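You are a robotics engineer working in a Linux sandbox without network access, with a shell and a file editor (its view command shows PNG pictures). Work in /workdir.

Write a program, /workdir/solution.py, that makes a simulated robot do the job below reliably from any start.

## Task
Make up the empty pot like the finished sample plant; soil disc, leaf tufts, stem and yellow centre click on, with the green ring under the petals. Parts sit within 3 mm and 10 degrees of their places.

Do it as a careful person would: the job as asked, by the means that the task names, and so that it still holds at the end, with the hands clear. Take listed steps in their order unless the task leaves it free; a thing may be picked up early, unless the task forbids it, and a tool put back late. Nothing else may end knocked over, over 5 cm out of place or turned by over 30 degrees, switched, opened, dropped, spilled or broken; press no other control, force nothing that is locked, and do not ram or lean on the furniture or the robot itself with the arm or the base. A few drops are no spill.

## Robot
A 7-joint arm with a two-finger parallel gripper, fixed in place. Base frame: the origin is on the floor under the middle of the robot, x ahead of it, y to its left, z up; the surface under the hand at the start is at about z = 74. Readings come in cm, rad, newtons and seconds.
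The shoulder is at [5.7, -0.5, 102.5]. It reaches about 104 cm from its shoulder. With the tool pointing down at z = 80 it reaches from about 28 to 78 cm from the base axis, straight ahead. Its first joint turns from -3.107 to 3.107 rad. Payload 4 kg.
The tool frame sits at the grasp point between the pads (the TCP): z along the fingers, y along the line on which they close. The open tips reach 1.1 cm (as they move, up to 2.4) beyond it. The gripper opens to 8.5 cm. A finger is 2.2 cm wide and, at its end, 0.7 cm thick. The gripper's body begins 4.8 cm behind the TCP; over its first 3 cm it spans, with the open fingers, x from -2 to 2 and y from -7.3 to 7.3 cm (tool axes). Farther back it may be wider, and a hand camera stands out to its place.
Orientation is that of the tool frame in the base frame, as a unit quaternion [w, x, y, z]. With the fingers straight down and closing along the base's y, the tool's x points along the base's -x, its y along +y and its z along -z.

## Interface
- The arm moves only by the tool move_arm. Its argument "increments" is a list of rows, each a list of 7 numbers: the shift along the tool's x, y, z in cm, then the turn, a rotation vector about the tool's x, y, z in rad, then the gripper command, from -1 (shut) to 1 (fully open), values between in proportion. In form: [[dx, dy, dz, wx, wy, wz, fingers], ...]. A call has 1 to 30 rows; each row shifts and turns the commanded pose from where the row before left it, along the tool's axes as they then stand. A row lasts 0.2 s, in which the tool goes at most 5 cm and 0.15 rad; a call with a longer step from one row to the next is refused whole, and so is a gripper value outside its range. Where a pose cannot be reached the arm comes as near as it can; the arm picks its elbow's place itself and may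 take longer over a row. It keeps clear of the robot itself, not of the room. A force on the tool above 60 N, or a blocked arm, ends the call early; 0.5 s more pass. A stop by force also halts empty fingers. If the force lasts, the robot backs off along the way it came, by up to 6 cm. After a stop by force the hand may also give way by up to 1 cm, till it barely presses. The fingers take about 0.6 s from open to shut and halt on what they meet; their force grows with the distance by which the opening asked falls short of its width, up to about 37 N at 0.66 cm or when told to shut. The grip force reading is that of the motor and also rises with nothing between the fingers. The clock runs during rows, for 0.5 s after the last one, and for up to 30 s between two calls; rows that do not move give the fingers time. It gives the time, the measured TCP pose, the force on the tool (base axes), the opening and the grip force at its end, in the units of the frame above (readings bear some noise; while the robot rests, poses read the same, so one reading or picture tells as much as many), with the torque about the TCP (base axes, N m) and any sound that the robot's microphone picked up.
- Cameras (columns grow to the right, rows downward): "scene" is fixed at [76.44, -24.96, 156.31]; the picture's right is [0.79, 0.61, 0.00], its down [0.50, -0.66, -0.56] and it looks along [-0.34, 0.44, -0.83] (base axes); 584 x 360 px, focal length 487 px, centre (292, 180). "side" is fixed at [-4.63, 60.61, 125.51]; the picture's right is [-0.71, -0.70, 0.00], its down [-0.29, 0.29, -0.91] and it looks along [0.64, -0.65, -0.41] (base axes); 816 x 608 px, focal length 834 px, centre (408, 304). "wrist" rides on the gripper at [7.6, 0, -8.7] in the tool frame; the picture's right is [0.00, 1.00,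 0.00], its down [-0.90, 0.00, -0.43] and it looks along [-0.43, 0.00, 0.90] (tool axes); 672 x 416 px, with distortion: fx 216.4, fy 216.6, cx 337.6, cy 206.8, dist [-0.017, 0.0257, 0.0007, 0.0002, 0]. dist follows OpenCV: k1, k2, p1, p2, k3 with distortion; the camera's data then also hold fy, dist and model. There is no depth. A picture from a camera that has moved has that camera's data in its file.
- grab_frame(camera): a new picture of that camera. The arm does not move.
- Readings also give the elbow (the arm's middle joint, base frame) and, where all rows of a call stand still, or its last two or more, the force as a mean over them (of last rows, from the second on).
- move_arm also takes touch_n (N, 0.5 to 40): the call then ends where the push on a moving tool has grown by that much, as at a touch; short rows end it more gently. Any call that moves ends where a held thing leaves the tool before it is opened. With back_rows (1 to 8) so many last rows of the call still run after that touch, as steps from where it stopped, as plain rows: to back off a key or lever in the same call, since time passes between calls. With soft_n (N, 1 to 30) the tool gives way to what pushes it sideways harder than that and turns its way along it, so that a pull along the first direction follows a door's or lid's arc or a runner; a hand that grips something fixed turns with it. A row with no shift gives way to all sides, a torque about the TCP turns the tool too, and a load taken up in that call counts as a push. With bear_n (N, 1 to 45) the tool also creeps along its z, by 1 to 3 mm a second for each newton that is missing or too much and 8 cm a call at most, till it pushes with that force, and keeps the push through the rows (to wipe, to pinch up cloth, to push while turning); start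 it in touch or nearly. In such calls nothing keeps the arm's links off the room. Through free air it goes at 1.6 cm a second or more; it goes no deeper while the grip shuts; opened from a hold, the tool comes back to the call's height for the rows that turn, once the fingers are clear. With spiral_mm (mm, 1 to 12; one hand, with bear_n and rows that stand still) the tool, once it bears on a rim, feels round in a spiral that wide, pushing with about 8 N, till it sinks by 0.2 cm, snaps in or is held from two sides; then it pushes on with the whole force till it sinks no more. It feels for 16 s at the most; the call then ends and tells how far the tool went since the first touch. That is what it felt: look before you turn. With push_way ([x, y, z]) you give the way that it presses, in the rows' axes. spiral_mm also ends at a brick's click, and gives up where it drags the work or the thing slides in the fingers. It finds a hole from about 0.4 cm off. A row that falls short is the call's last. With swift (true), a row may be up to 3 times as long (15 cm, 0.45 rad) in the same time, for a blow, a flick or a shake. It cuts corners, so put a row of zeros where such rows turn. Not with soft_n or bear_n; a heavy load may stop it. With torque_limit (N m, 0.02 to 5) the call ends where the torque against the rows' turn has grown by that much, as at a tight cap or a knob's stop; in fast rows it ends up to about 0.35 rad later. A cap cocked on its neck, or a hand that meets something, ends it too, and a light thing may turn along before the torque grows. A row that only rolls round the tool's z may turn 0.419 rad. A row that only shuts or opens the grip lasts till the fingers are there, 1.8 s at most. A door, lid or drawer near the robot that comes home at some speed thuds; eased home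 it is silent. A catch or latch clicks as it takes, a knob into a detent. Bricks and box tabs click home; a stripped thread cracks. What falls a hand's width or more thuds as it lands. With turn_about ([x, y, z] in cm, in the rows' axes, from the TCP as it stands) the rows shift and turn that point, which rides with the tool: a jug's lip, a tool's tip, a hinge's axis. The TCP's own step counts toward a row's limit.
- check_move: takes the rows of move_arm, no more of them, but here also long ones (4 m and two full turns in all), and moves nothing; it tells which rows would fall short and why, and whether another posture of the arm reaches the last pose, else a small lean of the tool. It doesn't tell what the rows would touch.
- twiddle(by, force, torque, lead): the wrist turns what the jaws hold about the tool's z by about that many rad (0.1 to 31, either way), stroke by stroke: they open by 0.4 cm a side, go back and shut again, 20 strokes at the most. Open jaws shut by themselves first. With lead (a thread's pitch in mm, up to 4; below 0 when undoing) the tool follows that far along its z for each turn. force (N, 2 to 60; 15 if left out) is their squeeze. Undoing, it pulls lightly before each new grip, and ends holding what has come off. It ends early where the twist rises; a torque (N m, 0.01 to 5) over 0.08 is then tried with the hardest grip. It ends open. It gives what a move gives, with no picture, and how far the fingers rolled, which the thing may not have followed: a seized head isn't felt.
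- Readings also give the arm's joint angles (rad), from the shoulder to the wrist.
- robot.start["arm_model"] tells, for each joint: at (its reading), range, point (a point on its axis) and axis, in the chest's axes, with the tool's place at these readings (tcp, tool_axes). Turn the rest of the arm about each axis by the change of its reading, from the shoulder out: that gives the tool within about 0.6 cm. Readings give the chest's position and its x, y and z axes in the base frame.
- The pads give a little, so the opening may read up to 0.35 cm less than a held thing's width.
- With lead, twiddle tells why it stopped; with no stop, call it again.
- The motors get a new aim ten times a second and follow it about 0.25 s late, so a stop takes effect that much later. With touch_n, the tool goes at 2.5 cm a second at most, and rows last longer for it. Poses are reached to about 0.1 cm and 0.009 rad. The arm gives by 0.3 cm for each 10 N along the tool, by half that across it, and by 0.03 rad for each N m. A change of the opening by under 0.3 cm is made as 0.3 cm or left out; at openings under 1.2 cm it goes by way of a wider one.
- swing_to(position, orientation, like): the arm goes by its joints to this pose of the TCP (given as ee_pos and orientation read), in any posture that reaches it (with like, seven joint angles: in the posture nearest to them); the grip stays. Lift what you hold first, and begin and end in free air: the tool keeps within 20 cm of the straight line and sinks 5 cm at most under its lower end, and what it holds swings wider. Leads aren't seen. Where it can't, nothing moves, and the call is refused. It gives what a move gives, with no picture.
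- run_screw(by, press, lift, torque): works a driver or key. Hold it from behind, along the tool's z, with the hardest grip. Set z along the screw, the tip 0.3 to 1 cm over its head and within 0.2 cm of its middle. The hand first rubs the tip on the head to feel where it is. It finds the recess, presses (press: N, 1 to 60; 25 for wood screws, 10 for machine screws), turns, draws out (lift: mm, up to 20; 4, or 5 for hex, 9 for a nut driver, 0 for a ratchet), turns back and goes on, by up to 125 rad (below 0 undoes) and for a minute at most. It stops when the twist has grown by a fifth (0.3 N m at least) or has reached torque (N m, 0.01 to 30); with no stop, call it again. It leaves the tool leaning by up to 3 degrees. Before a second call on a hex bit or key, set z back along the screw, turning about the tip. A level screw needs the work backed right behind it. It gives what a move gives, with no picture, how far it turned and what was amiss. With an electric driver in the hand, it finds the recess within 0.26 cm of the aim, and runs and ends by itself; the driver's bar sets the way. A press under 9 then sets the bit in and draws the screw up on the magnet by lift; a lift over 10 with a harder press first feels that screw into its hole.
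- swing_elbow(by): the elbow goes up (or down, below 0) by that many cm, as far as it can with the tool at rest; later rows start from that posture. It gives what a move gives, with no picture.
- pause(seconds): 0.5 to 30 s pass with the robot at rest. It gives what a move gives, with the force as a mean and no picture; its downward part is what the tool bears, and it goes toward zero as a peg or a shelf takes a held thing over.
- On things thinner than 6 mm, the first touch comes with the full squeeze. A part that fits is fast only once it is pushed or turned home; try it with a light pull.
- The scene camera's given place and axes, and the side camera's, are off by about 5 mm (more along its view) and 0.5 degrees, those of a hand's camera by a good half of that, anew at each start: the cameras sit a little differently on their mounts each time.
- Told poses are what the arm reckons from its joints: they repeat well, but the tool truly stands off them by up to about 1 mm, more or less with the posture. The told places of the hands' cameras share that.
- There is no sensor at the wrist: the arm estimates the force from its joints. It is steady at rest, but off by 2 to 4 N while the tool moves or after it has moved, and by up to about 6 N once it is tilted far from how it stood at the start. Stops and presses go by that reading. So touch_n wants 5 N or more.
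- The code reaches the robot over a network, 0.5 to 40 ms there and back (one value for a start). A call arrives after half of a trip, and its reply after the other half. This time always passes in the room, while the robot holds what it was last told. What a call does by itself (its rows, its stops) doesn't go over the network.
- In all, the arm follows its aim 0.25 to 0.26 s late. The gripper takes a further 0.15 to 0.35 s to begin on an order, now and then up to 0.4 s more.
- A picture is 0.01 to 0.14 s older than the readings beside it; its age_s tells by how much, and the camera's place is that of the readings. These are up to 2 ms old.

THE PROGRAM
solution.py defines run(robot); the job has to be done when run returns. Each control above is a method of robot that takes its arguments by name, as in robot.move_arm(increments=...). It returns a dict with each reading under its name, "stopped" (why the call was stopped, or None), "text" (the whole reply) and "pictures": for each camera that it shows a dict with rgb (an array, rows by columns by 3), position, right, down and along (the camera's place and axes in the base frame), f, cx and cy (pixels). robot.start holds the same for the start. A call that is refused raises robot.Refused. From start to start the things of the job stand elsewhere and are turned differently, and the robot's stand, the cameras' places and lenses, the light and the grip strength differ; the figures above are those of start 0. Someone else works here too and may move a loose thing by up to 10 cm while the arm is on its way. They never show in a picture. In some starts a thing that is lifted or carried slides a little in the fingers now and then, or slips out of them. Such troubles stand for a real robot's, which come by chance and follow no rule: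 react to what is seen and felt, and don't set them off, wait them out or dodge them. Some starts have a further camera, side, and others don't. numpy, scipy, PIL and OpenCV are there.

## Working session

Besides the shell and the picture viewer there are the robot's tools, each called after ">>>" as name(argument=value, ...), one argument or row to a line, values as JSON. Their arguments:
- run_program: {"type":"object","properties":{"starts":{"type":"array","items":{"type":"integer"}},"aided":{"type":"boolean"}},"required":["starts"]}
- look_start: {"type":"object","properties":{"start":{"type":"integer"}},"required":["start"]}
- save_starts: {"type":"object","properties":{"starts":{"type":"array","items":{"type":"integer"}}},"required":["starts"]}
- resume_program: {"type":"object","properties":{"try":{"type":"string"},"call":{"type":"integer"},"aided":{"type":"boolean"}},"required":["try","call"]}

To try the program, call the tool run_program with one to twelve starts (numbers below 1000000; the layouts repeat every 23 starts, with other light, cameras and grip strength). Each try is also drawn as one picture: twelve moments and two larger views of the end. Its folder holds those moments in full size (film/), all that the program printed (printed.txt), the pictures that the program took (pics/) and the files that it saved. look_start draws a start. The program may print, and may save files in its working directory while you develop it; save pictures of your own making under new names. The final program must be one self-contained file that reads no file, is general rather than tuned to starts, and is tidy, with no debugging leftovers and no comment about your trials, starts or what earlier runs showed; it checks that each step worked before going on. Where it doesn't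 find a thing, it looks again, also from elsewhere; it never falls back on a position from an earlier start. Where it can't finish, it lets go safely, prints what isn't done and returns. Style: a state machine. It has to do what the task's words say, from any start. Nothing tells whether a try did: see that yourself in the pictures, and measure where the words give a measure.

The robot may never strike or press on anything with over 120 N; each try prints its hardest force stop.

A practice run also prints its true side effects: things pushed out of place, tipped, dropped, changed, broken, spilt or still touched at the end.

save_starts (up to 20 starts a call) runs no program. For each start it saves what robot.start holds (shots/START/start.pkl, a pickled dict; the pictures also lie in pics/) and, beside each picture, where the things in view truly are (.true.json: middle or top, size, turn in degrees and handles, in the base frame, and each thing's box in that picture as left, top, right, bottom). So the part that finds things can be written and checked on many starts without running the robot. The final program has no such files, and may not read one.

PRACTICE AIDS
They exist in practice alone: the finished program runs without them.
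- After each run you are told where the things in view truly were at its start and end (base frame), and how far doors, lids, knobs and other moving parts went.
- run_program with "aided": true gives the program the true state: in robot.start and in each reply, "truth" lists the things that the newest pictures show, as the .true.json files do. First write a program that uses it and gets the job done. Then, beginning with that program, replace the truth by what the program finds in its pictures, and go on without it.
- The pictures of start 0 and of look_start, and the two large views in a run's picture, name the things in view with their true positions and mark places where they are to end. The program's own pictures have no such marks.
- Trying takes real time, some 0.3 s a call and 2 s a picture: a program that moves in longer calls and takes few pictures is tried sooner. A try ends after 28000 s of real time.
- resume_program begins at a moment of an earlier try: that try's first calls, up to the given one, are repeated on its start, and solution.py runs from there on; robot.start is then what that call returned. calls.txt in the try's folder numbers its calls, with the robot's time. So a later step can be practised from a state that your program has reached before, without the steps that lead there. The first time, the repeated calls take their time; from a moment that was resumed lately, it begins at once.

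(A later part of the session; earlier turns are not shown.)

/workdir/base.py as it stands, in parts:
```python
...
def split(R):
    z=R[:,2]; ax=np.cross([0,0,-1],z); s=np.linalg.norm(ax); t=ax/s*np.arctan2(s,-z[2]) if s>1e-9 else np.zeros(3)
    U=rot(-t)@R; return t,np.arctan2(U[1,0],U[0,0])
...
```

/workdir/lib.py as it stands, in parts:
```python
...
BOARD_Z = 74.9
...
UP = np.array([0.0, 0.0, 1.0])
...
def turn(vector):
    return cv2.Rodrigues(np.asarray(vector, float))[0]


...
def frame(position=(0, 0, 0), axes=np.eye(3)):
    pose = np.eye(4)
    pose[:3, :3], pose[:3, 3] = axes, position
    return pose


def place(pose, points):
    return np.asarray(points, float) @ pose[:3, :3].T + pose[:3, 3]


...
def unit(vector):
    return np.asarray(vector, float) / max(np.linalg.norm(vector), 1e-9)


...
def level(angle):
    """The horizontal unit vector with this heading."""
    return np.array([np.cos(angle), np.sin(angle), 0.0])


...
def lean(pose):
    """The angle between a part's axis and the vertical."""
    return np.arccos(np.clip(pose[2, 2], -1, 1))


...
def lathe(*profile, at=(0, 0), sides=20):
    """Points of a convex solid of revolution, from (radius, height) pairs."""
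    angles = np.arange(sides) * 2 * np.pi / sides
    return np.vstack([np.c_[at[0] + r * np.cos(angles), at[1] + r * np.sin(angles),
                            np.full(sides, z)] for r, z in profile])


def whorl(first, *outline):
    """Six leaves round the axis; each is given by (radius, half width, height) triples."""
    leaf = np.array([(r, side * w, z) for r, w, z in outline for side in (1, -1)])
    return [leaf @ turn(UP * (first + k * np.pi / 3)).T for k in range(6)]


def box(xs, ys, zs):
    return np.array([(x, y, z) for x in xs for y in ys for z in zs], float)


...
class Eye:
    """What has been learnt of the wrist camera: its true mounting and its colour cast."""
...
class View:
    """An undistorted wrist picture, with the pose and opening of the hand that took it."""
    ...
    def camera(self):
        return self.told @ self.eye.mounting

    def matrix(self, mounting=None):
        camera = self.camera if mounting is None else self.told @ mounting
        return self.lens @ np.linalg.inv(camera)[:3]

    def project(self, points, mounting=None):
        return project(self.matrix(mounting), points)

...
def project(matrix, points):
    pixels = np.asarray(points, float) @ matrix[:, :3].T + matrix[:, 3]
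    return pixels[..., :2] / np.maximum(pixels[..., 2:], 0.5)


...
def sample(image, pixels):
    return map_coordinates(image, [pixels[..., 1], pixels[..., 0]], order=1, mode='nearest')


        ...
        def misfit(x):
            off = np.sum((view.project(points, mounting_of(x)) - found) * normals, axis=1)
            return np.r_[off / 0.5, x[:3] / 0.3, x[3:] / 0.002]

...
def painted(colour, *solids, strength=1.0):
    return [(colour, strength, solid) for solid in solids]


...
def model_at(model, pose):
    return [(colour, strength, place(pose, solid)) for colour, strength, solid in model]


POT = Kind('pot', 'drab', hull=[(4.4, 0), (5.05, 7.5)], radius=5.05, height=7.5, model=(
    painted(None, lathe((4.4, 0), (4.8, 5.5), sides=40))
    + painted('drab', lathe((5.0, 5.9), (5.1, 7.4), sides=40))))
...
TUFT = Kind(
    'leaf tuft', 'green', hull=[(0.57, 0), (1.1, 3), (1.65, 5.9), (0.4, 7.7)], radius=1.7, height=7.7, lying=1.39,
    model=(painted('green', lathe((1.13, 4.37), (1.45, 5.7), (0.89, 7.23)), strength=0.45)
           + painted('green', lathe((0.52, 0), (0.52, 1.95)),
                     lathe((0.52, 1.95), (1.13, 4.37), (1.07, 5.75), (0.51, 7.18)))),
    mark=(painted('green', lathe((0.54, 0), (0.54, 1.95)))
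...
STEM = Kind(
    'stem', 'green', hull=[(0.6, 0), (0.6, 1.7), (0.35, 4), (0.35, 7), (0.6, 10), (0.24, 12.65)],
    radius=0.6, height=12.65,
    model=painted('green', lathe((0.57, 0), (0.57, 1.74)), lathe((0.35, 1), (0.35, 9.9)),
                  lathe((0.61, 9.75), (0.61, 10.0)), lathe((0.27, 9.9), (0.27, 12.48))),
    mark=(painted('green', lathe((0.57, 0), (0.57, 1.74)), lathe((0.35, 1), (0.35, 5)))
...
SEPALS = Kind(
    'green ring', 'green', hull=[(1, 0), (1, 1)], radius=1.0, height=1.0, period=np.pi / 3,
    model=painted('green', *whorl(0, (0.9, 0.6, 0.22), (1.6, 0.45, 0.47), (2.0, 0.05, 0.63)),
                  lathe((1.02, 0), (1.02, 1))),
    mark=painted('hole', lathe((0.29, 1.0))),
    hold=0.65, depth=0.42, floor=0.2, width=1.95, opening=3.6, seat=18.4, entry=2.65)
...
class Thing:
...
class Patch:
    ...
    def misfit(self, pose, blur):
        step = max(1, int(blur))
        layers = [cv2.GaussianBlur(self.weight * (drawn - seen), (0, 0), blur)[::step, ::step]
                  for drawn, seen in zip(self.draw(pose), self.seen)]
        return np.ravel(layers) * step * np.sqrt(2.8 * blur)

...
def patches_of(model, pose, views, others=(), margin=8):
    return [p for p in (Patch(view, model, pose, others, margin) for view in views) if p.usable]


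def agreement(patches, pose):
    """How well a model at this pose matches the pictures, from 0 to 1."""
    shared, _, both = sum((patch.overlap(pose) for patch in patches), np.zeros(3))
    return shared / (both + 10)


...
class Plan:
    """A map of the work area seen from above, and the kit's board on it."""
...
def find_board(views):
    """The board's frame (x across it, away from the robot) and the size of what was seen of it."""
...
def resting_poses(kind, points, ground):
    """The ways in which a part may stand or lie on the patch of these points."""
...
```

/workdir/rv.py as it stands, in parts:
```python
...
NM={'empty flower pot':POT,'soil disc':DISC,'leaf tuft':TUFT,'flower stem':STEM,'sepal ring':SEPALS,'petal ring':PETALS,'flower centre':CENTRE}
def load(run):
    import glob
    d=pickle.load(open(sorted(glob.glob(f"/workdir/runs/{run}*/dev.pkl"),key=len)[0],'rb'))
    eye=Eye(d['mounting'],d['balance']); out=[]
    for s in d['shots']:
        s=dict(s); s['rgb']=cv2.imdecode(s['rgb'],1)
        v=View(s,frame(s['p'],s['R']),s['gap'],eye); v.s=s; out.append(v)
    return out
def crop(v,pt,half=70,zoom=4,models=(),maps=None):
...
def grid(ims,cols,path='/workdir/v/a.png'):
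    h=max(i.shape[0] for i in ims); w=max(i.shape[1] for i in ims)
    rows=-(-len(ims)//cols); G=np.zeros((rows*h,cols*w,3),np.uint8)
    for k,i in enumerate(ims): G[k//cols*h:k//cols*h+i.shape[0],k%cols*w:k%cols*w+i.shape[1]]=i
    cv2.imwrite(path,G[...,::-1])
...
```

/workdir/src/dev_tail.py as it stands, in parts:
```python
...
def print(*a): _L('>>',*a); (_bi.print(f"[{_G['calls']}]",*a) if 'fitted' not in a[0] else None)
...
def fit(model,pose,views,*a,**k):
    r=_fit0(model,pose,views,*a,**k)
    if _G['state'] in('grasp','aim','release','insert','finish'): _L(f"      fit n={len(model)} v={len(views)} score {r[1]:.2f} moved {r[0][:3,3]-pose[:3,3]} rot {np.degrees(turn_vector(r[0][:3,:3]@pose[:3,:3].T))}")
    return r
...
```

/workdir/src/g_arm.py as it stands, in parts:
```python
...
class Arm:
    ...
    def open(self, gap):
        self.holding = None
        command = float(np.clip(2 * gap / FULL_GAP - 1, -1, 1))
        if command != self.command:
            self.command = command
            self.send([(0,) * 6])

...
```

>>> run_program(
  starts=[10,5,6,7,2],
)

```text
start 10: the program ran to its end; ended at 124 s after 34 calls; force stops 0; side effects: none; picture: runs/024_start10/film.png
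truly, at the start (base frame, cm): empty flower pot middle [51.5, -1.2, 78.6], turned 146.0 degrees; sepal ring middle [54.9, -21.7, 75.4], turned -65.0 degrees; petal ring middle [35.2, -10.0, 74.8], turned -25.0 degrees; soil disc middle [54.1, 12.5, 76.6], turned -78.0 degrees; leaf tuft middle [66.9, -20.9, 78.7], turned -77.0 degrees; leaf tuft middle [64.4, 8.0, 78.7], turned 88.0 degrees; leaf tuft middle [63.2, 30.1, 78.7], turned 79.0 degrees; leaf tuft middle [40.1, 18.3, 77.8], turned 161.0 degrees; flower stem middle [62.9, -11.5, 81.2], turned -90.0 degrees; flower centre middle [66.6, -12.9, 75.8], turned -128.0 degrees
truly, at the end (base frame, cm): empty flower pot middle [51.5, -1.2, 78.6], turned 146.0 degrees; sepal ring middle [54.9, -21.7, 75.4], turned -65.0 degrees; petal ring middle [35.2, -10.0, 74.8], turned -25.0 degrees; soil disc middle [54.1, 12.5, 76.6], turned -78.0 degrees; leaf tuft middle [66.9, -20.9, 78.7], turned -77.0 degrees; leaf tuft middle [64.4, 8.0, 78.7], turned 88.0 degrees; leaf tuft middle [63.2, 30.1, 78.7], turned 79.0 degrees; leaf tuft middle [40.1, 18.3, 77.8], turned 161.0 degrees; flower stem middle [62.9, -11.5, 81.2], turned -90.0 degrees; flower centre middle [66.6, -12.9, 75.8], turned -128.0 degrees; plant kit board middle [63.9, -1.0, 74.8], turned -90.0 degrees
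board [64.07 -0.34] q [ 0.2  0.2  0.2  1.6 -0.1  1.   0.1] calls 5
not found: pot [ 1.1  0.2  0.7  1.8 -0.1  1.2 -0.4]
not found: pot [ 1.5  0.3  1.3  1.8 -0.3  1.3 -0.2]
swung [ 1.4  0.2  1.1  1.8 -0.2  1.3 -0.2]

start 5: the program ran to its end; ended at 122 s after 34 calls; force stops 0; side effects: none; picture: runs/024_start5/film.png
truly, at the start (base frame, cm): empty flower pot middle [57.1, 14.8, 78.6], turned -7.0 degrees; sepal ring middle [49.3, -5.3, 75.4], turned -31.0 degrees; petal ring middle [46.1, 9.4, 74.9], turned 150.0 degrees; soil disc middle [41.5, 20.3, 75.7], turned -173.0 degrees; leaf tuft middle [70.5, -1.7, 78.7], turned 9.0 degrees; leaf tuft middle [64.3, 27.9, 78.7], turned 33.0 degrees; leaf tuft middle [63.2, 41.5, 78.7], turned 31.0 degrees; leaf tuft middle [54.4, 31.0, 78.7], turned 14.0 degrees; flower stem middle [62.4, 3.7, 81.2], turned -90.0 degrees; flower centre middle [65.5, -6.0, 75.8], turned -114.0 degrees
truly, at the end (base frame, cm): empty flower pot middle [57.1, 14.8, 78.6], turned -7.0 degrees; sepal ring middle [49.3, -5.3, 75.4], turned -31.0 degrees; petal ring middle [46.1, 9.4, 74.9], turned 150.0 degrees; soil disc middle [41.5, 20.3, 75.7], turned -173.0 degrees; leaf tuft middle [70.5, -1.7, 78.7], turned 9.0 degrees; leaf tuft middle [64.3, 27.9, 78.7], turned 33.0 degrees; leaf tuft middle [63.2, 41.5, 78.7], turned 31.0 degrees; leaf tuft middle [54.4, 31.0, 78.7], turned 14.0 degrees; flower stem middle [62.4, 3.7, 81.2], turned -90.0 degrees; flower centre middle [65.5, -6.0, 75.8], turned -114.0 degrees; plant kit board middle [63.4, 14.2, 74.8], turned -90.0 degrees
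board [63.15 14.85] q [ 0.5  0.2  0.2  1.6 -0.1  1.   0.1] calls 5
not found: pot [ 1.4  0.2  0.7  1.8 -0.1  1.2 -0.6]
not found: pot [ 1.4  0.2  0.7  1.8 -0.1  1.2 -0.6]
swung [ 1.4  0.2  0.7  1.8 -0.1  1.2 -0.6]

start 6: the program ran to its end; ended at 120 s after 32 calls; force stops 0; side effects: none; picture: runs/024_start6/film.png
truly, at the start (base frame, cm): empty flower pot middle [50.1, 1.6, 78.3], turned -118.0 degrees; sepal ring middle [45.7, -8.7, 74.5], turned 9.0 degrees; petal ring middle [45.6, -17.6, 74.8], turned -90.0 degrees; soil disc middle [48.9, 19.5, 76.2], turned 123.0 degrees; leaf tuft middle [78.0, -8.3, 78.7], turned 129.0 degrees; leaf tuft middle [76.8, -1.4, 78.7], turned -70.0 degrees; leaf tuft middle [74.5, 21.8, 78.7], turned -117.0 degrees; leaf tuft middle [62.4, 12.7, 78.7], turned -170.0 degrees; flower stem middle [67.9, -11.5, 81.2], turned -90.0 degrees; flower centre middle [65.6, 0.7, 75.8], turned 125.0 degrees; plant kit board middle [68.9, -1.0, 74.8], turned -90.0 degrees; tennis ball middle [61.4, -32.0, 78.6], turned 90.0 degrees; blue odds dish middle [61.4, -32.0, 76.0], turned -90.0 degrees
truly, at the end (base frame, cm): empty flower pot middle [50.1, 1.6, 78.3], turned -118.0 degrees; sepal ring middle [45.7, -8.7, 74.5], turned 9.0 degrees; petal ring middle [45.6, -17.6, 74.8], turned -90.0 degrees; soil disc middle [48.9, 19.5, 76.2], turned 123.0 degrees; leaf tuft middle [78.0, -8.3, 78.7], turned 129.0 degrees; leaf tuft middle [76.8, -1.4, 78.7], turned -70.0 degrees; leaf tuft middle [74.5, 21.8, 78.7], turned -117.0 degrees; leaf tuft middle [62.4, 12.7, 78.7], turned -170.0 degrees; flower stem middle [67.9, -11.5, 81.2], turned -90.0 degrees; flower centre middle [65.6, 0.7, 75.8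], turned 125.0 degrees; plant kit board middle [68.9, -1.0, 74.8], turned -90.0 degrees
board [68.55 -1.35] q [-0.3  0.2 -0.1  1.6  0.   1.  -0. ] calls 3
not found: pot [ 0.6  0.2  0.3  1.7 -0.1  1.2 -0.4]
not found: pot [ 1.1  0.3  0.9  1.7 -0.3  1.3 -0.2]
swung [ 1.   0.3  0.7  1.7 -0.2  1.3 -0.2]

start 7: the program ran to its end; ended at 120 s after 32 calls; force stops 0; side effects: none; picture: runs/024_start7/film.png
truly, at the start (base frame, cm): empty flower pot middle [63.9, 3.3, 78.6], turned 6.0 degrees; sepal ring middle [55.7, -18.4, 74.9], turned -91.0 degrees; petal ring middle [58.3, -6.9, 75.7], turned -5.0 degrees; soil disc middle [59.0, 35.2, 76.6], turned -140.0 degrees; leaf tuft middle [77.5, -11.7, 78.7], turned -87.0 degrees; leaf tuft middle [75.1, 1.1, 78.7], turned -61.0 degrees; leaf tuft middle [76.2, 34.3, 78.7], turned -151.0 degrees; leaf tuft middle [69.0, 26.3, 78.7], turned -7.0 degrees; flower stem middle [72.3, -7.1, 81.2], turned -91.0 degrees; flower centre middle [76.9, -3.9, 75.8], turned 92.0 degrees; tennis ball middle [65.4, -27.5, 78.6], turned 89.0 degrees; plant kit board middle [73.5, 3.3, 74.8], turned -91.0 degrees; blue odds dish middle [65.4, -27.5, 76.0], turned -91.0 degrees
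truly, at the end (base frame, cm): empty flower pot middle [63.9, 3.3, 78.6], turned 6.0 degrees; sepal ring middle [55.7, -18.4, 74.9], turned -91.0 degrees; petal ring middle [58.3, -6.9, 75.7], turned -5.0 degrees; soil disc middle [59.0, 35.2, 76.6], turned -140.0 degrees; leaf tuft middle [77.5, -11.7, 78.7], turned -87.0 degrees; leaf tuft middle [75.1, 1.1, 78.7], turned -61.0 degrees; leaf tuft middle [76.2, 34.3, 78.7], turned -151.0 degrees; leaf tuft middle [69.0, 26.3, 78.7], turned -7.0 degrees; flower stem middle [72.3, -7.1, 81.2], turned -91.0 degrees; flower centre middle [76.9, -3.9, 75.8], turned 92.0 degrees
board [73.44  3.55] q [-0.2  0.2 -0.1  1.6  0.   1.  -0. ] calls 3
not found: pot [ 1.   0.2  0.3  1.8  0.1  1.  -0.7]
not found: pot [ 1.6  0.3  1.2  1.8 -0.2  1.1 -0.4]
swung [ 1.5  0.2  1.   1.8 -0.1  1.  -0.5]

start 2: the program ran to its end; ended at 115 s after 32 calls; force stops 0; side effects: none; picture: runs/024_start2/film.png
truly, at the start (base frame, cm): empty flower pot middle [9.0, -54.4, 78.6], turned 180.0 degrees; sepal ring middle [-12.5, -43.2, 75.4], turned 24.0 degrees; petal ring middle [5.1, -32.3, 74.8], turned 44.0 degrees; soil disc middle [35.5, -41.2, 76.4], turned 141.0 degrees; leaf tuft middle [22.2, -57.8, 78.7], turned -105.0 degrees; leaf tuft middle [18.2, -68.3, 78.7], turned -98.0 degrees; leaf tuft middle [40.9, -56.9, 78.7], turned 148.0 degrees; leaf tuft middle [17.9, -38.8, 77.8], turned -40.0 degrees; flower stem middle [-1.5, -57.9, 81.2], turned 180.0 degrees; flower centre middle [18.0, -61.1, 75.8], turned -93.0 degrees; plant kit board middle [9.0, -58.9, 74.8], turned 180.0 degrees; tennis ball middle [-22.0, -51.4, 78.6], turned 0.0 degrees; blue odds dish middle [-22.0, -51.4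, 76.0], turned 180.0 degrees
truly, at the end (base frame, cm): empty flower pot middle [9.0, -54.4, 78.6], turned 180.0 degrees; sepal ring middle [-12.5, -43.2, 75.4], turned 24.0 degrees; petal ring middle [5.1, -32.3, 74.8], turned 44.0 degrees; soil disc middle [35.5, -41.2, 76.4], turned 141.0 degrees; leaf tuft middle [22.2, -57.8, 78.7], turned -105.0 degrees; leaf tuft middle [18.2, -68.3, 78.7], turned -98.0 degrees; leaf tuft middle [40.9, -56.9, 78.7], turned 148.0 degrees; leaf tuft middle [17.9, -38.8, 77.8], turned -40.0 degrees; flower stem middle [-1.5, -57.9, 81.2], turned 180.0 degrees; flower centre middle [18.0, -61.1, 75.8], turned -93.0 degrees; plant kit board middle [9.0, -58.9, 74.8], turned 180.0 degrees
board [  9.65 -59.26] q [-1.6  0.2  0.   1.6 -0.   1.   0. ] calls 3
not found: pot [-0.6  0.2  0.4  1.7 -0.1  1.2 -0.5]
not found: pot [-0.2  0.3  1.   1.7 -0.3  1.3 -0.3]
swung [-0.3  0.3  0.9  1.7 -0.2  1.3 -0.4]
```

```bash
cd /workdir && for f in runs/02[12]_*/log.txt; do echo -n "$(echo $f | cut -d/ -f2): "; grep -o 'q3=[-0-9.]*' $f | cut -d= -f2 | awk 'NR>3{if($1>m)m=$1; if($1<n)n=$1} END{print n,m}'; done | tr '\n' ';'
python3 - <<'EOF'
from rv import *
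ims=[]
for run,call in (('023_start1',51),('023_start4',66),('023_start14',49)):
    V=load(run); vs=[v for v in V if v.s['call']<=call and v.s['tag']=='inspect'][-2:]
    up=[v for v in V if v.s['tag']=='inspect' and v.s['kind']=='green ring'][:2]
    for v in vs+up:
        t=[t for t in v.s['truth'] if t['name']=='sepal ring'][0]; print(run,v.s['call'],t['centre'],t['tilt'],np.linalg.norm(v.camera[:3,3]-t['centre']),np.degrees(np.arcsin(unit(v.camera[:3,3]-t['centre'])[2])))
        ims.append(crop(v,np.array(t['centre']),32,5))
grid(ims,4)
EOF
```

```text
021_start13: -0.36 0.78;021_start18: -0.11 1.19;021_start19: -0.94 0.29;021_start20: -0.53 0.75;021_start21: -0.84 0.52;021_start22: -0.21 0.95;021_start6:  1.39;021_start7:  1.15;021_start9: -0.48 0.72;022_start28: -0.64 0.53;022_start29: -0.75 0.51;022_start30: -1.18 0.53;022_start31: -0.56 0.61;022_start32: -0.22 2.01;022_start33: -0.40 0.90;022_start34: -0.26 0.89;022_start37: -0.60 0.62;022_start38: -0.43 0.84;022_start40: -0.42 0.79;023_start1 49 [49.6, 4.4, 74.5] 180 17.0094271717319 64.35256341460128
023_start1 51 [49.6, 4.4, 74.5] 180 17.197186489307775 63.52350429287205
023_start1 19 [51.8, -11.2, 74.5] 0 16.80381075739178 64.47432313924305
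023_start1 21 [51.8, -11.2, 74.5] 0 17.18121156254669 63.18461236671002
023_start4 64 [49.8, 15.1, 74.5] 180 17.060626500320495 63.63470483087071
023_start4 66 [49.8, 15.1, 74.5] 180 17.137139680765618 62.90452089992863
023_start4 17 [53.1, 4.5, 74.5] 0 18.204693200988483 57.52189868589047
023_start4 19 [53.1, 4.5, 74.5] 0 17.188371164322916 62.946156504876
023_start14 47 [58.2, 24.6, 75.4] 180 16.894368729650154 63.092406259586625
023_start14 49 [58.2, 24.6, 75.4] 180 19.545951686690387 51.30147839966286
023_start14 17 [59.6, 27.2, 75.4] 0 16.720939695891108 63.16719395086205
023_start14 19 [59.6, 27.2, 75.4] 0 18.046999336660612 56.58490906390642
```

View /workdir/v/a.png

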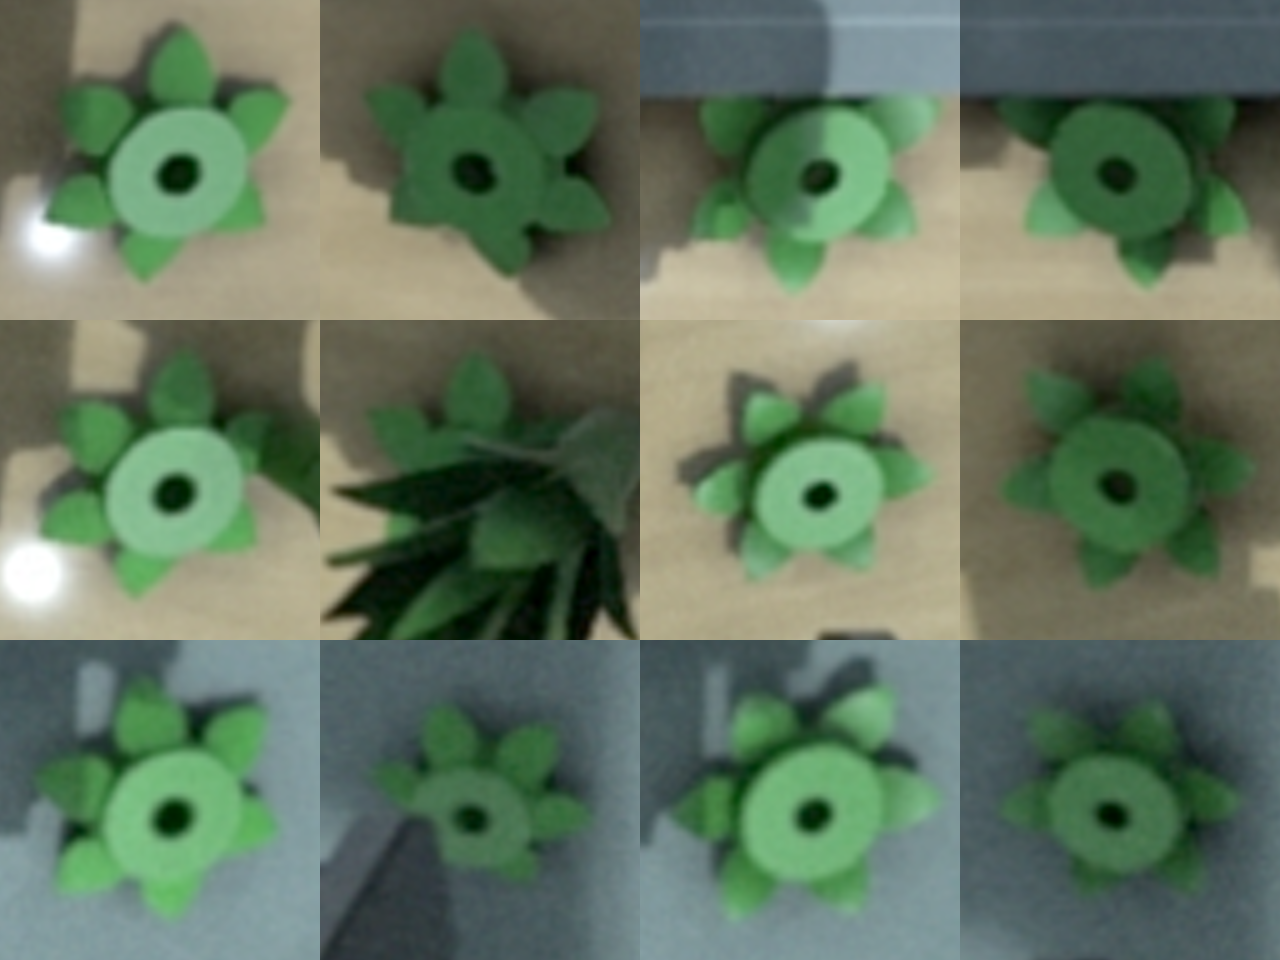

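```bash
cd /workdir && cat > ringdata.py <<'EOF'
from rv import *
import glob,pickle,os
# groups of inspect views of the small round parts, with truth
out=[]
for d in sorted(glob.glob('runs/02[123]_*/dev.pkl')):
    D=pickle.load(open(d,'rb')); S=D['shots']; grp=[]
    def flush():
        if len(grp)>=2:
            nm={'green ring':'sepal ring','yellow centre':'flower centre','petal ring':'petal ring'}[grp[0]['kind']]
            ts=[t for s in grp for t in s['truth'] or [] if t['name']==nm]
            if ts: out.append(dict(run=d.split('/')[1],call=grp[-1]['call'],kind=grp[0]['kind'],truth=ts[-1],shots=list(grp),mounting=D['mounting'],balance=D['balance'],all=[t for s in grp for t in s['truth'] or []]))
        grp.clear()
    for s in S:
        if s['tag']=='inspect' and s['kind'] in('green ring','yellow centre','petal ring'):
            if grp and s['call']-grp[-1]['call']>3: flush()
            grp.append(s)
        else: flush()
    flush()
pickle.dump(out,open('small.pkl','wb'))
from collections import Counter
print(Counter((g['kind'],int(round(g['truth']['tilt']/30)*30)) for g in out))
EOF
python3 ringdata.py; ls -la small.pkl; python3 -c "
import pickle
g=pickle.load(open('/workdir/small.pkl','rb'))[0]; print(g['truth'])"
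```

```text
Counter({('petal ring', 0): 48, ('yellow centre', 0): 45, ('green ring', 0): 42, ('green ring', 90): 17, ('yellow centre', 90): 16, ('petal ring', 180): 6, ('green ring', 180): 4, ('yellow centre', 180): 3, ('petal ring', 30): 2, ('yellow centre', 120): 1})
-rw-r--r-- 1 agent agent 169929959 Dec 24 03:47 small.pkl
{'name': 'sepal ring', 'centre': [54.6, 2.9, 75.4], 'size': [2.0, 2.0, 1.0], 'yaw': 50.0, 'tilt': 0, 'foot_top_z': [74.9, 75.9]}
```

```bash
cd /workdir && cat > sm.py <<'EOF'
from rv import *
G=pickle.load(open('/workdir/small.pkl','rb'))
def gviews(g):
    eye=Eye(g['mounting'],g['balance']); out=[]
    for s in g['shots']:
        s=dict(s); s['rgb']=cv2.imdecode(s['rgb'],1); v=View(s,frame(s['p'],s['R']),s['gap'],eye); v.s=s; out.append(v)
    return out
def others(g):
    o={}
    for t in g['all']:
        k=NM.get(t['name'])
        if k in(TUFT,STEM,POT) and t['tilt']<10: o[tuple(np.round(t['centre']))]=Thing(k,frame(np.array(t['centre'])-k.height/2*UP))
    return list(o.values())
EOF
cat > t4.py <<'EOF'
from sm import *
FL=frame(UP*1.0,turn([np.pi,0,0]))
def model(flip,hole):
    m=list(SEPALS.model)
    if flip: m=model_at(m,FL)
    if hole: m=m+painted('hole',lathe((0.29,1.0)))
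    return m
gs=[g for g in G if g['kind']=='green ring' and (g['truth']['tilt']>170 or g['truth']['tilt']<5)]
gs=[g for g in gs if g['truth']['tilt']>170]+[g for g in gs if g['truth']['tilt']<5][::3]
for g in gs:
    V=gviews(g); c=np.array(g['truth']['centre']); O=others(g); r=[]
    for flip in (0,1):
        m=model(flip,0)
        p=max((frame(c-0.5*UP,turn(UP*a)) for a in np.arange(6)*np.pi/18),key=lambda p:agreement(patches_of(m,p,V,O),p))
        p,s=fit(m,p,V,(0.5,0.5,0),0,0.3,O); r.append(s)
        per=[]
        for v in V:
            q,h=fit(SEPALS.mark,p,[v],(0.3,0.3,0),others=O,blurs=(2,1))
            q,s=fit(m,q,[v],(0,0,0),0,0.1,O,blurs=(1,))
            P=patches_of(m,q,[v],O); per.append((h,s,np.sum(P[0].misfit(q,1)**2) if P else 0))
        r.append(np.array(per))
    print(g['run'],g['call'],g['truth']['tilt'],'joint %.3f %+.3f'%(r[0],r[0]-r[2]),'hole',r[1][:,0],'score',r[1][:,1],'diff',np.round((r[1][:,1]-r[3][:,1])*100,1),'misfit',r[3][:,2]-r[1][:,2])
EOF
python3 t4.py
```

```text
023_start1 51 180 joint 0.886 -0.001 hole [0.63 0.64] score [0.9  0.87] diff [0.5 0.6] misfit [ 8.17 13.32]
023_start14 49 180 joint 0.889 -0.005 hole [0.66 0.61] score [0.89 0.88] diff [-1.  -1.1] misfit [ 0.51 -4.67]
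023_start4 66 180 joint 0.900 -0.005 hole [0.63 0.  ] score [0.9  0.82] diff [-0.3 -0.2] misfit [-5.34  0.81]
023_start4 451 180 joint 0.887 +0.006 hole [0.62 0.  ] score [0.89 0.8 ] diff [0.1 2.7] misfit [10.43 27.25]
021_start13 267 0 joint 0.943 +0.024 hole [0.8  0.79] score [0.94 0.94] diff [1.6 3.1] misfit [32.65 64.1 ]
021_start20 246 0 joint 0.916 +0.013 hole [0.77 0.78] score [0.91 0.94] diff [1.7 3. ] misfit [51.55 50.16]
021_start6 297 0 joint 0.928 +0.021 hole [0.71 0.7 ] score [0.92 0.92] diff [3.1 0.9] misfit [31.59 14.41]
021_start9 257 0 joint 0.919 +0.011 hole [0.77 0.71] score [0.92 0.9 ] diff [ 2.5 -0.5] misfit [ 60.07 -11.  ]
022_start28 268 0 joint 0.926 +0.018 hole [0.79 0.8 ] score [0.94 0.91] diff [3.3 1.3] misfit [55.39 14.58]
022_start31 215 0 joint 0.931 +0.021 hole [0.71 0.81] score [0.9  0.93] diff [1.9 1.5] misfit [24.61 24.04]
022_start37 232 0 joint 0.934 +0.024 hole [0.79 0.74] score [0.93 0.93] diff [2.1 2.6] misfit [54.82 30.87]
023_start1 21 0 joint 0.844 +0.020 hole [0.78 0.79] score [0.84 0.83] diff [0.9 2.5] misfit [16.56 42.36]
023_start10 54 0 joint 0.905 +0.016 hole [0.81 0.8 ] score [0.9 0.9] diff [1.7 0.7] misfit [66.07 15.03]
023_start12 423 0 joint 0.933 +0.027 hole [0.82 0.78] score [0.92 0.92] diff [1.9 1.5] misfit [31.76 27.83]
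023_start14 416 0 joint 0.923 +0.019 hole [0.8  0.74] score [0.92 0.92] diff [1.7 2.8] misfit [25.21 36.35]
023_start3 574 0 joint 0.900 +0.026 hole [0.   0.78] score [0.8  0.92] diff [3.6 2.6] misfit [21.69 54.04]
023_start5 19 0 joint 0.934 +0.024 hole [0.8  0.79] score [0.93 0.93] diff [1.9 2.5] misfit [40.59 46.71]
023_start8 49 0 joint 0.918 -0.000 hole [0.77 0.75] score [0.9  0.93] diff [0.2 0. ] misfit [-0.17  0.24]
```

```bash
cd /workdir && cat > t5.py <<'EOF'
from sm import *
ims=[]
for g in [g for g in G if g['kind']=='green ring' and 80<g['truth']['tilt']<100][::2][:7]:
    for v in gviews(g)[:3]: ims.append(crop(v,np.array(g['truth']['centre']),28,4))
grid(ims,6)
EOF
python3 t5.py
```

```text
(no output)
```

View /workdir/v/a.png

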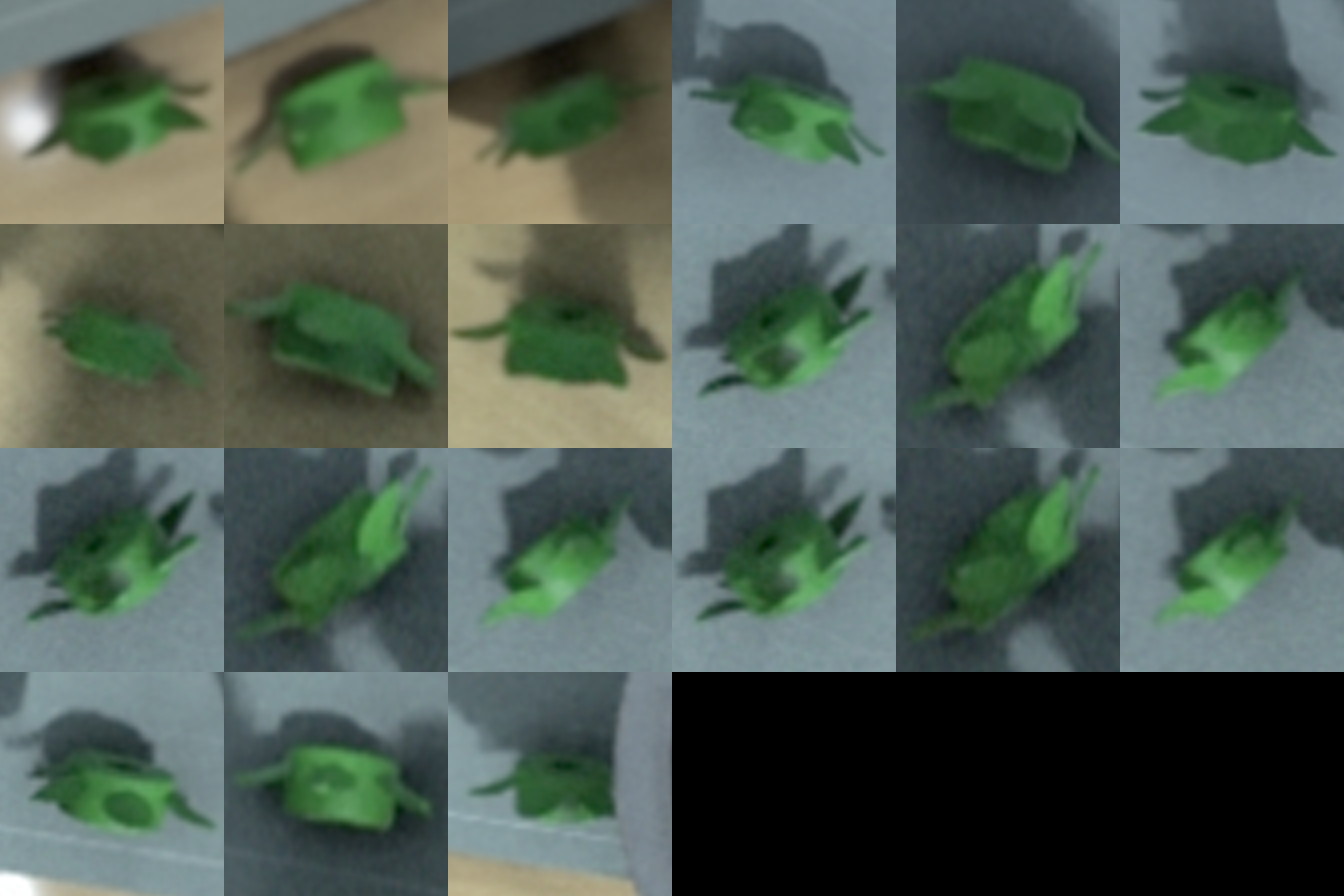

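```bash
cd /workdir && cat > t6.py <<'EOF'
from sm import *
import dataclasses
def mk(x):
    st=[(0.9,x[0],x[1]),(1.25,x[2],x[3]),(1.6,x[4],x[5]),(x[8],x[6],x[7])]
    return painted('green',*whorl(0,*st),lathe((x[9],x[10]),(x[9],x[11])))
x=np.array([0.45,0.22,0.55,0.35,0.45,0.47,0.05,0.63,2.0,1.02,0,1.0])
gs=[g for g in G if g['kind']=='green ring']
gs=[g for g in gs if g['truth']['tilt']>170]+[g for g in gs if g['truth']['tilt']<5][::6]+[g for g in gs if 85<g['truth']['tilt']<95][::2]
data=[]
m=mk(x)
for g in gs:
    V=gviews(g); c=np.array(g['truth']['centre']); O=others(g); t=g['truth']['tilt']
    ps=[p for p in resting_poses(SEPALS,c[None],c[2]-(1 if 80<t<100 else .5)) if abs(np.degrees(lean(p))-t)<20]
    ps=sorted(ps,key=lambda p:-agreement(patches_of(m,p,V,O),p))[:6]
    p,s=max((fit(m,p,V,(0.5,0.5,0.2),(0,0,0.3*(80<t<100)),0.3,O) for p in ps),key=lambda r:r[1])
    print(g['run'],g['call'],t,round(s,3)); data.append([V,O,p,t])
for it in range(3):
    def res(x):
        m=mk(x); r=[]
        for (V,O,p,t),PP in zip(data,P):
            for q in PP:
                q.model=m; q.points=np.vstack([s for _,_,s in m]); r.append(q.misfit(p,1)*(1.5 if t>170 else 1))
        return np.concatenate(r)
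    P=[patches_of(mk(x),p,V,O) for V,O,p,t in data]
    for _ in range(3):
        r0=res(x); J=np.array([(res(x+d)-res(x-d))/0.08 for d in np.eye(12)*0.04]); x=x-np.linalg.solve(J@J.T+50*np.eye(12),J@r0)
    print(x,r0@r0)
    for d in data: d[2],s=fit(mk(x),d[2],d[0],(0.5,0.5,0.2),(0,0,0.3*(80<d[3]<100)),0.3,d[1],blurs=(2,1))
pickle.dump(x,open('leaf.pkl','wb'))
ims=[crop(v,p[:3,3]+p[:3,2]*.5,28,5,[([place(p,s) for _,_,s in mk(x)],(255,0,0))]) for V,O,p,t in data[::2] for v in V[:2]]
grid(ims,5)
EOF
time python3 t6.py
```

```text
023_start1 51 180 0.921
023_start14 49 180 0.91
023_start4 66 180 0.916
023_start4 451 180 0.91
021_start13 267 0 0.938
021_start6 297 0 0.93
022_start28 268 0 0.924
022_start37 232 0 0.928
023_start10 54 0 0.898
023_start14 416 0 0.92
023_start5 19 0 0.928
021_start7 413 90 0.814
023_start1 452 90 0.836
023_start14 398 90 0.789
023_start3 63 90 0.789
023_start3 85 90 0.788
023_start3 107 90 0.789
023_start4 483 90 0.806
023_start4 521 90 0.813
023_start5 51 90 0.814
[ 0.59  0.13  0.59  0.45  0.42  0.51  0.14  0.62  1.93  1.02 -0.08  1.04] 3930.993622087257
[ 0.6   0.12  0.59  0.5   0.42  0.55  0.14  0.63  1.93  1.02 -0.09  1.04] 3506.9943052802714
[ 0.6   0.11  0.58  0.52  0.42  0.56  0.13  0.64  1.94  1.02 -0.1   1.04] 3420.54779972259
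real	0m18.720s
user	0m22.409s
sys	0m0.615s
```

View /workdir/v/a.png

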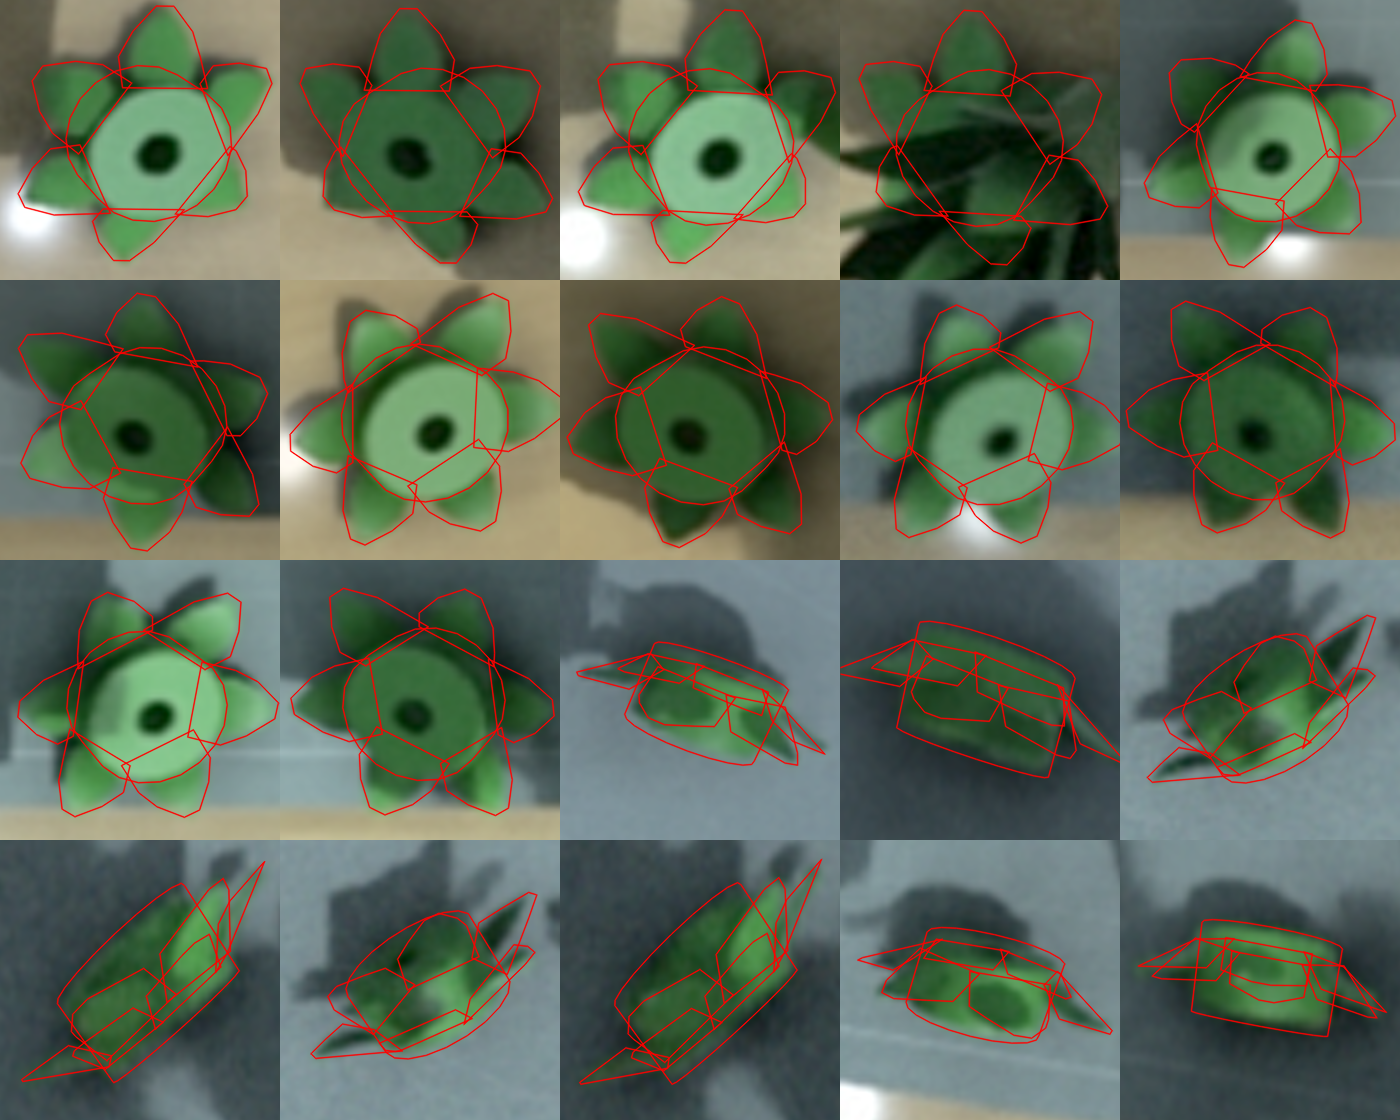

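```bash
cd /workdir && cat > t7.py <<'EOF'
from sm import *
def profile(v,c):
    grey=np.float32(v.rgb.max(axis=2))+4
    ang=np.arange(24)*np.pi/12; rs=np.arange(0,0.71,0.05)
    ringp=np.array([[r*level(a) for a in ang] for r in rs])
    best=min(box(np.arange(-.4,.41,.04),np.arange(-.4,.41,.04),[0]),key=lambda d:sample(grey,v.project(c+d+ringp[:7])).mean(axis=1)@rs[:7])
    p=sample(grey,v.project(c+best+ringp)); p=np.median(p/np.median(p[11:14],axis=0),axis=1)
    area=np.sum((1-p[:11])*rs[:11])*0.05*2; depth=1-p[:2].mean()
    return np.sqrt(max(area,0)/max(depth,.05)),depth
for kind,h in (('green ring',.5),('yellow centre',.875)):
  for g in sorted([g for g in G if g['kind']==kind and not 5<g['truth']['tilt']<160],key=lambda g:-g['truth']['tilt'])[:34]:
    c=np.array(g['truth']['centre'])+h*UP
    print(g['run'][2:],g['truth']['tilt'],' '.join('r%.3f d%.2f'%profile(v,c) for v in gviews(g)),end=' | ')
  print()
EOF
time python3 t7.py
```

```text
3_start1 180 r0.316 d0.87 r0.314 d0.79 | 3_start14 180 r0.301 d0.89 r0.299 d0.77 | 3_start4 180 r0.309 d0.88 r0.411 d0.56 | 3_start4 180 r0.310 d0.89 r0.258 d0.25 | 1_start13 0 r0.263 d0.82 r0.274 d0.82 | 1_start18 0 r0.256 d0.85 r0.269 d0.78 | 1_start19 0 r0.260 d0.84 r0.257 d0.84 | 1_start20 0 r0.274 d0.87 r0.281 d0.78 | 1_start21 0 r0.269 d0.87 r0.270 d0.82 | 1_start22 0 r0.265 d0.86 r0.276 d0.78 | 1_start6 0 r0.265 d0.85 r0.239 d0.69 | 1_start7 0 r0.258 d0.82 r0.265 d0.78 | 1_start9 0 r0.268 d0.89 r0.282 d0.76 | 1_start9 0 r0.275 d0.85 r0.294 d0.81 | 1_start9 0 r0.275 d0.87 r0.283 d0.86 | 2_start28 0 r0.273 d0.85 r0.279 d0.82 | 2_start28 0 r0.270 d0.86 r0.272 d0.81 | 2_start29 0 r0.265 d0.88 r0.244 d0.61 | 2_start30 0 r0.266 d0.86 r0.278 d0.79 | 2_start31 0 r0.265 d0.87 r0.278 d0.79 | 2_start33 0 r0.275 d0.85 r0.270 d0.81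 | 2_start34 0 r0.258 d0.86 r0.269 d0.82 | 2_start37 0 r0.271 d0.90 r0.258 d0.88 | 2_start38 0 r0.274 d0.86 r0.277 d0.79 | 2_start40 0 r0.274 d0.85 r0.290 d0.72 | 3_start1 0 r0.272 d0.74 r0.275 d0.77 | 3_start1 0 r0.279 d0.84 r0.257 d0.72 | 3_start10 0 r0.255 d0.79 r0.275 d0.74 | 3_start10 0 r0.252 d0.89 r0.262 d0.83 | 3_start12 0 r0.269 d0.87 r0.276 d0.73 | 3_start12 0 r0.268 d0.87 r0.281 d0.77 | 3_start12 0 r0.263 d0.84 r0.269 d0.85 | 3_start12 0 r0.269 d0.84 r0.267 d0.78 | 3_start14 0 r0.264 d0.86 r0.265 d0.90 | 
3_start12 168 r0.276 d0.80 r0.267 d0.71 | 3_start4 168 r0.292 d0.81 r0.288 d0.72 r0.308 d0.74 | 3_start4 168 r0.250 d0.79 r0.261 d0.81 | 1_start13 0 r0.327 d0.03 r0.308 d0.02 | 1_start18 0 r0.293 d0.04 r0.320 d0.11 | 1_start19 0 r0.000 d-0.14 r0.449 d0.01 | 1_start20 0 r0.283 d0.01 r0.218 d-0.04 | 1_start21 0 r0.318 d0.05 r0.000 d-0.12 | 1_start22 0 r0.074 d-0.31 r0.421 d-0.11 | 1_start6 0 r0.000 d-0.09 r0.435 d0.03 | 1_start7 0 r0.195 d-0.14 r0.000 d-0.17 | 1_start9 0 r0.000 d-0.11 r0.315 d0.10 | 2_start28 0 r0.000 d-0.14 r0.366 d-0.04 | 2_start29 0 r0.240 d-0.05 r0.206 d0.11 | 2_start31 0 r0.000 d-0.12 r0.270 d0.10 | 2_start33 0 r0.307 d0.06 r0.000 d-0.22 | 2_start34 0 r0.121 d-0.21 r0.000 d-0.29 | 2_start37 0 r0.354 d0.06 r0.000 d-0.19 | 2_start38 0 r0.230 d-0.20 r0.240 d0.01 | 2_start40 0 r0.262 d0.02 r0.000 d-0.05 | 3_start1 0 r0.889 d-0.20 r0.237 d0.18 | 3_start1 0 r0.324 d0.05 r0.230 d0.23 | 3_start1 0 r0.256 d0.10 r0.317 d0.11 | 3_start10 0 r0.219 d0.03 r0.390 d0.05 | 3_start10 0 r0.367 d0.00 r0.000 d-0.08 | 3_start12 0 r0.226 d0.07 r0.254 d0.00 | 3_start12 0 r0.242 d0.04 r0.217 d0.05 | 3_start12 0 r0.377 d0.06 r0.000 d-0.13 | 3_start12 0 r0.000 d0.02 r0.213 d0.02 r0.168 d0.01 r0.322 d0.13 | 3_start12 0 r0.197 d0.11 r0.000 d-0.06 | 3_start12 0 r0.252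 d0.10 r0.000 d0.00 | 3_start14 0 r0.285 d0.11 r0.326 d0.06 | 3_start14 0 r0.215 d0.12 r0.295 d0.16 | 3_start3 0 r0.308 d0.04 r0.340 d0.09 | 
real	0m8.817s
user	0m8.903s
sys	0m1.013s
```

```bash
cd /workdir && cat > t8.py <<'EOF'
from rv import *
ims=[]
for run in ('023_start3','023_start10','022_start31'):
    V=[v for v in load(run) if v.s['tag']=='survey'][:6]
    B,size=find_board(V); plan=Plan(B,(-18,-44),(18,44),0.065)
    plane=frame([0,0,BOARD_Z+.4])@plan.corner@np.diag([plan.cell,plan.cell,1,1]); L=[]
    for v in V:
        im=cv2.warpPerspective(np.float32(v.rgb),(v.matrix()@plane)[:,[0,1,3]],plan.size,flags=cv2.WARP_INVERSE_MAP|cv2.INTER_LINEAR)
        fr=cv2.warpPerspective(np.float32(v.free),(v.matrix()@plane)[:,[0,1,3]],plan.size,flags=cv2.WARP_INVERSE_MAP|cv2.INTER_LINEAR)
        im[fr<.99]=np.nan; L.append(im)
    ims.append(np.uint8(np.nan_to_num(np.nanmedian(L,axis=0))).transpose(1,0,2))
grid(ims,1)
EOF
python3 t8.py 2>/dev/null
```

```text
(no output)
```

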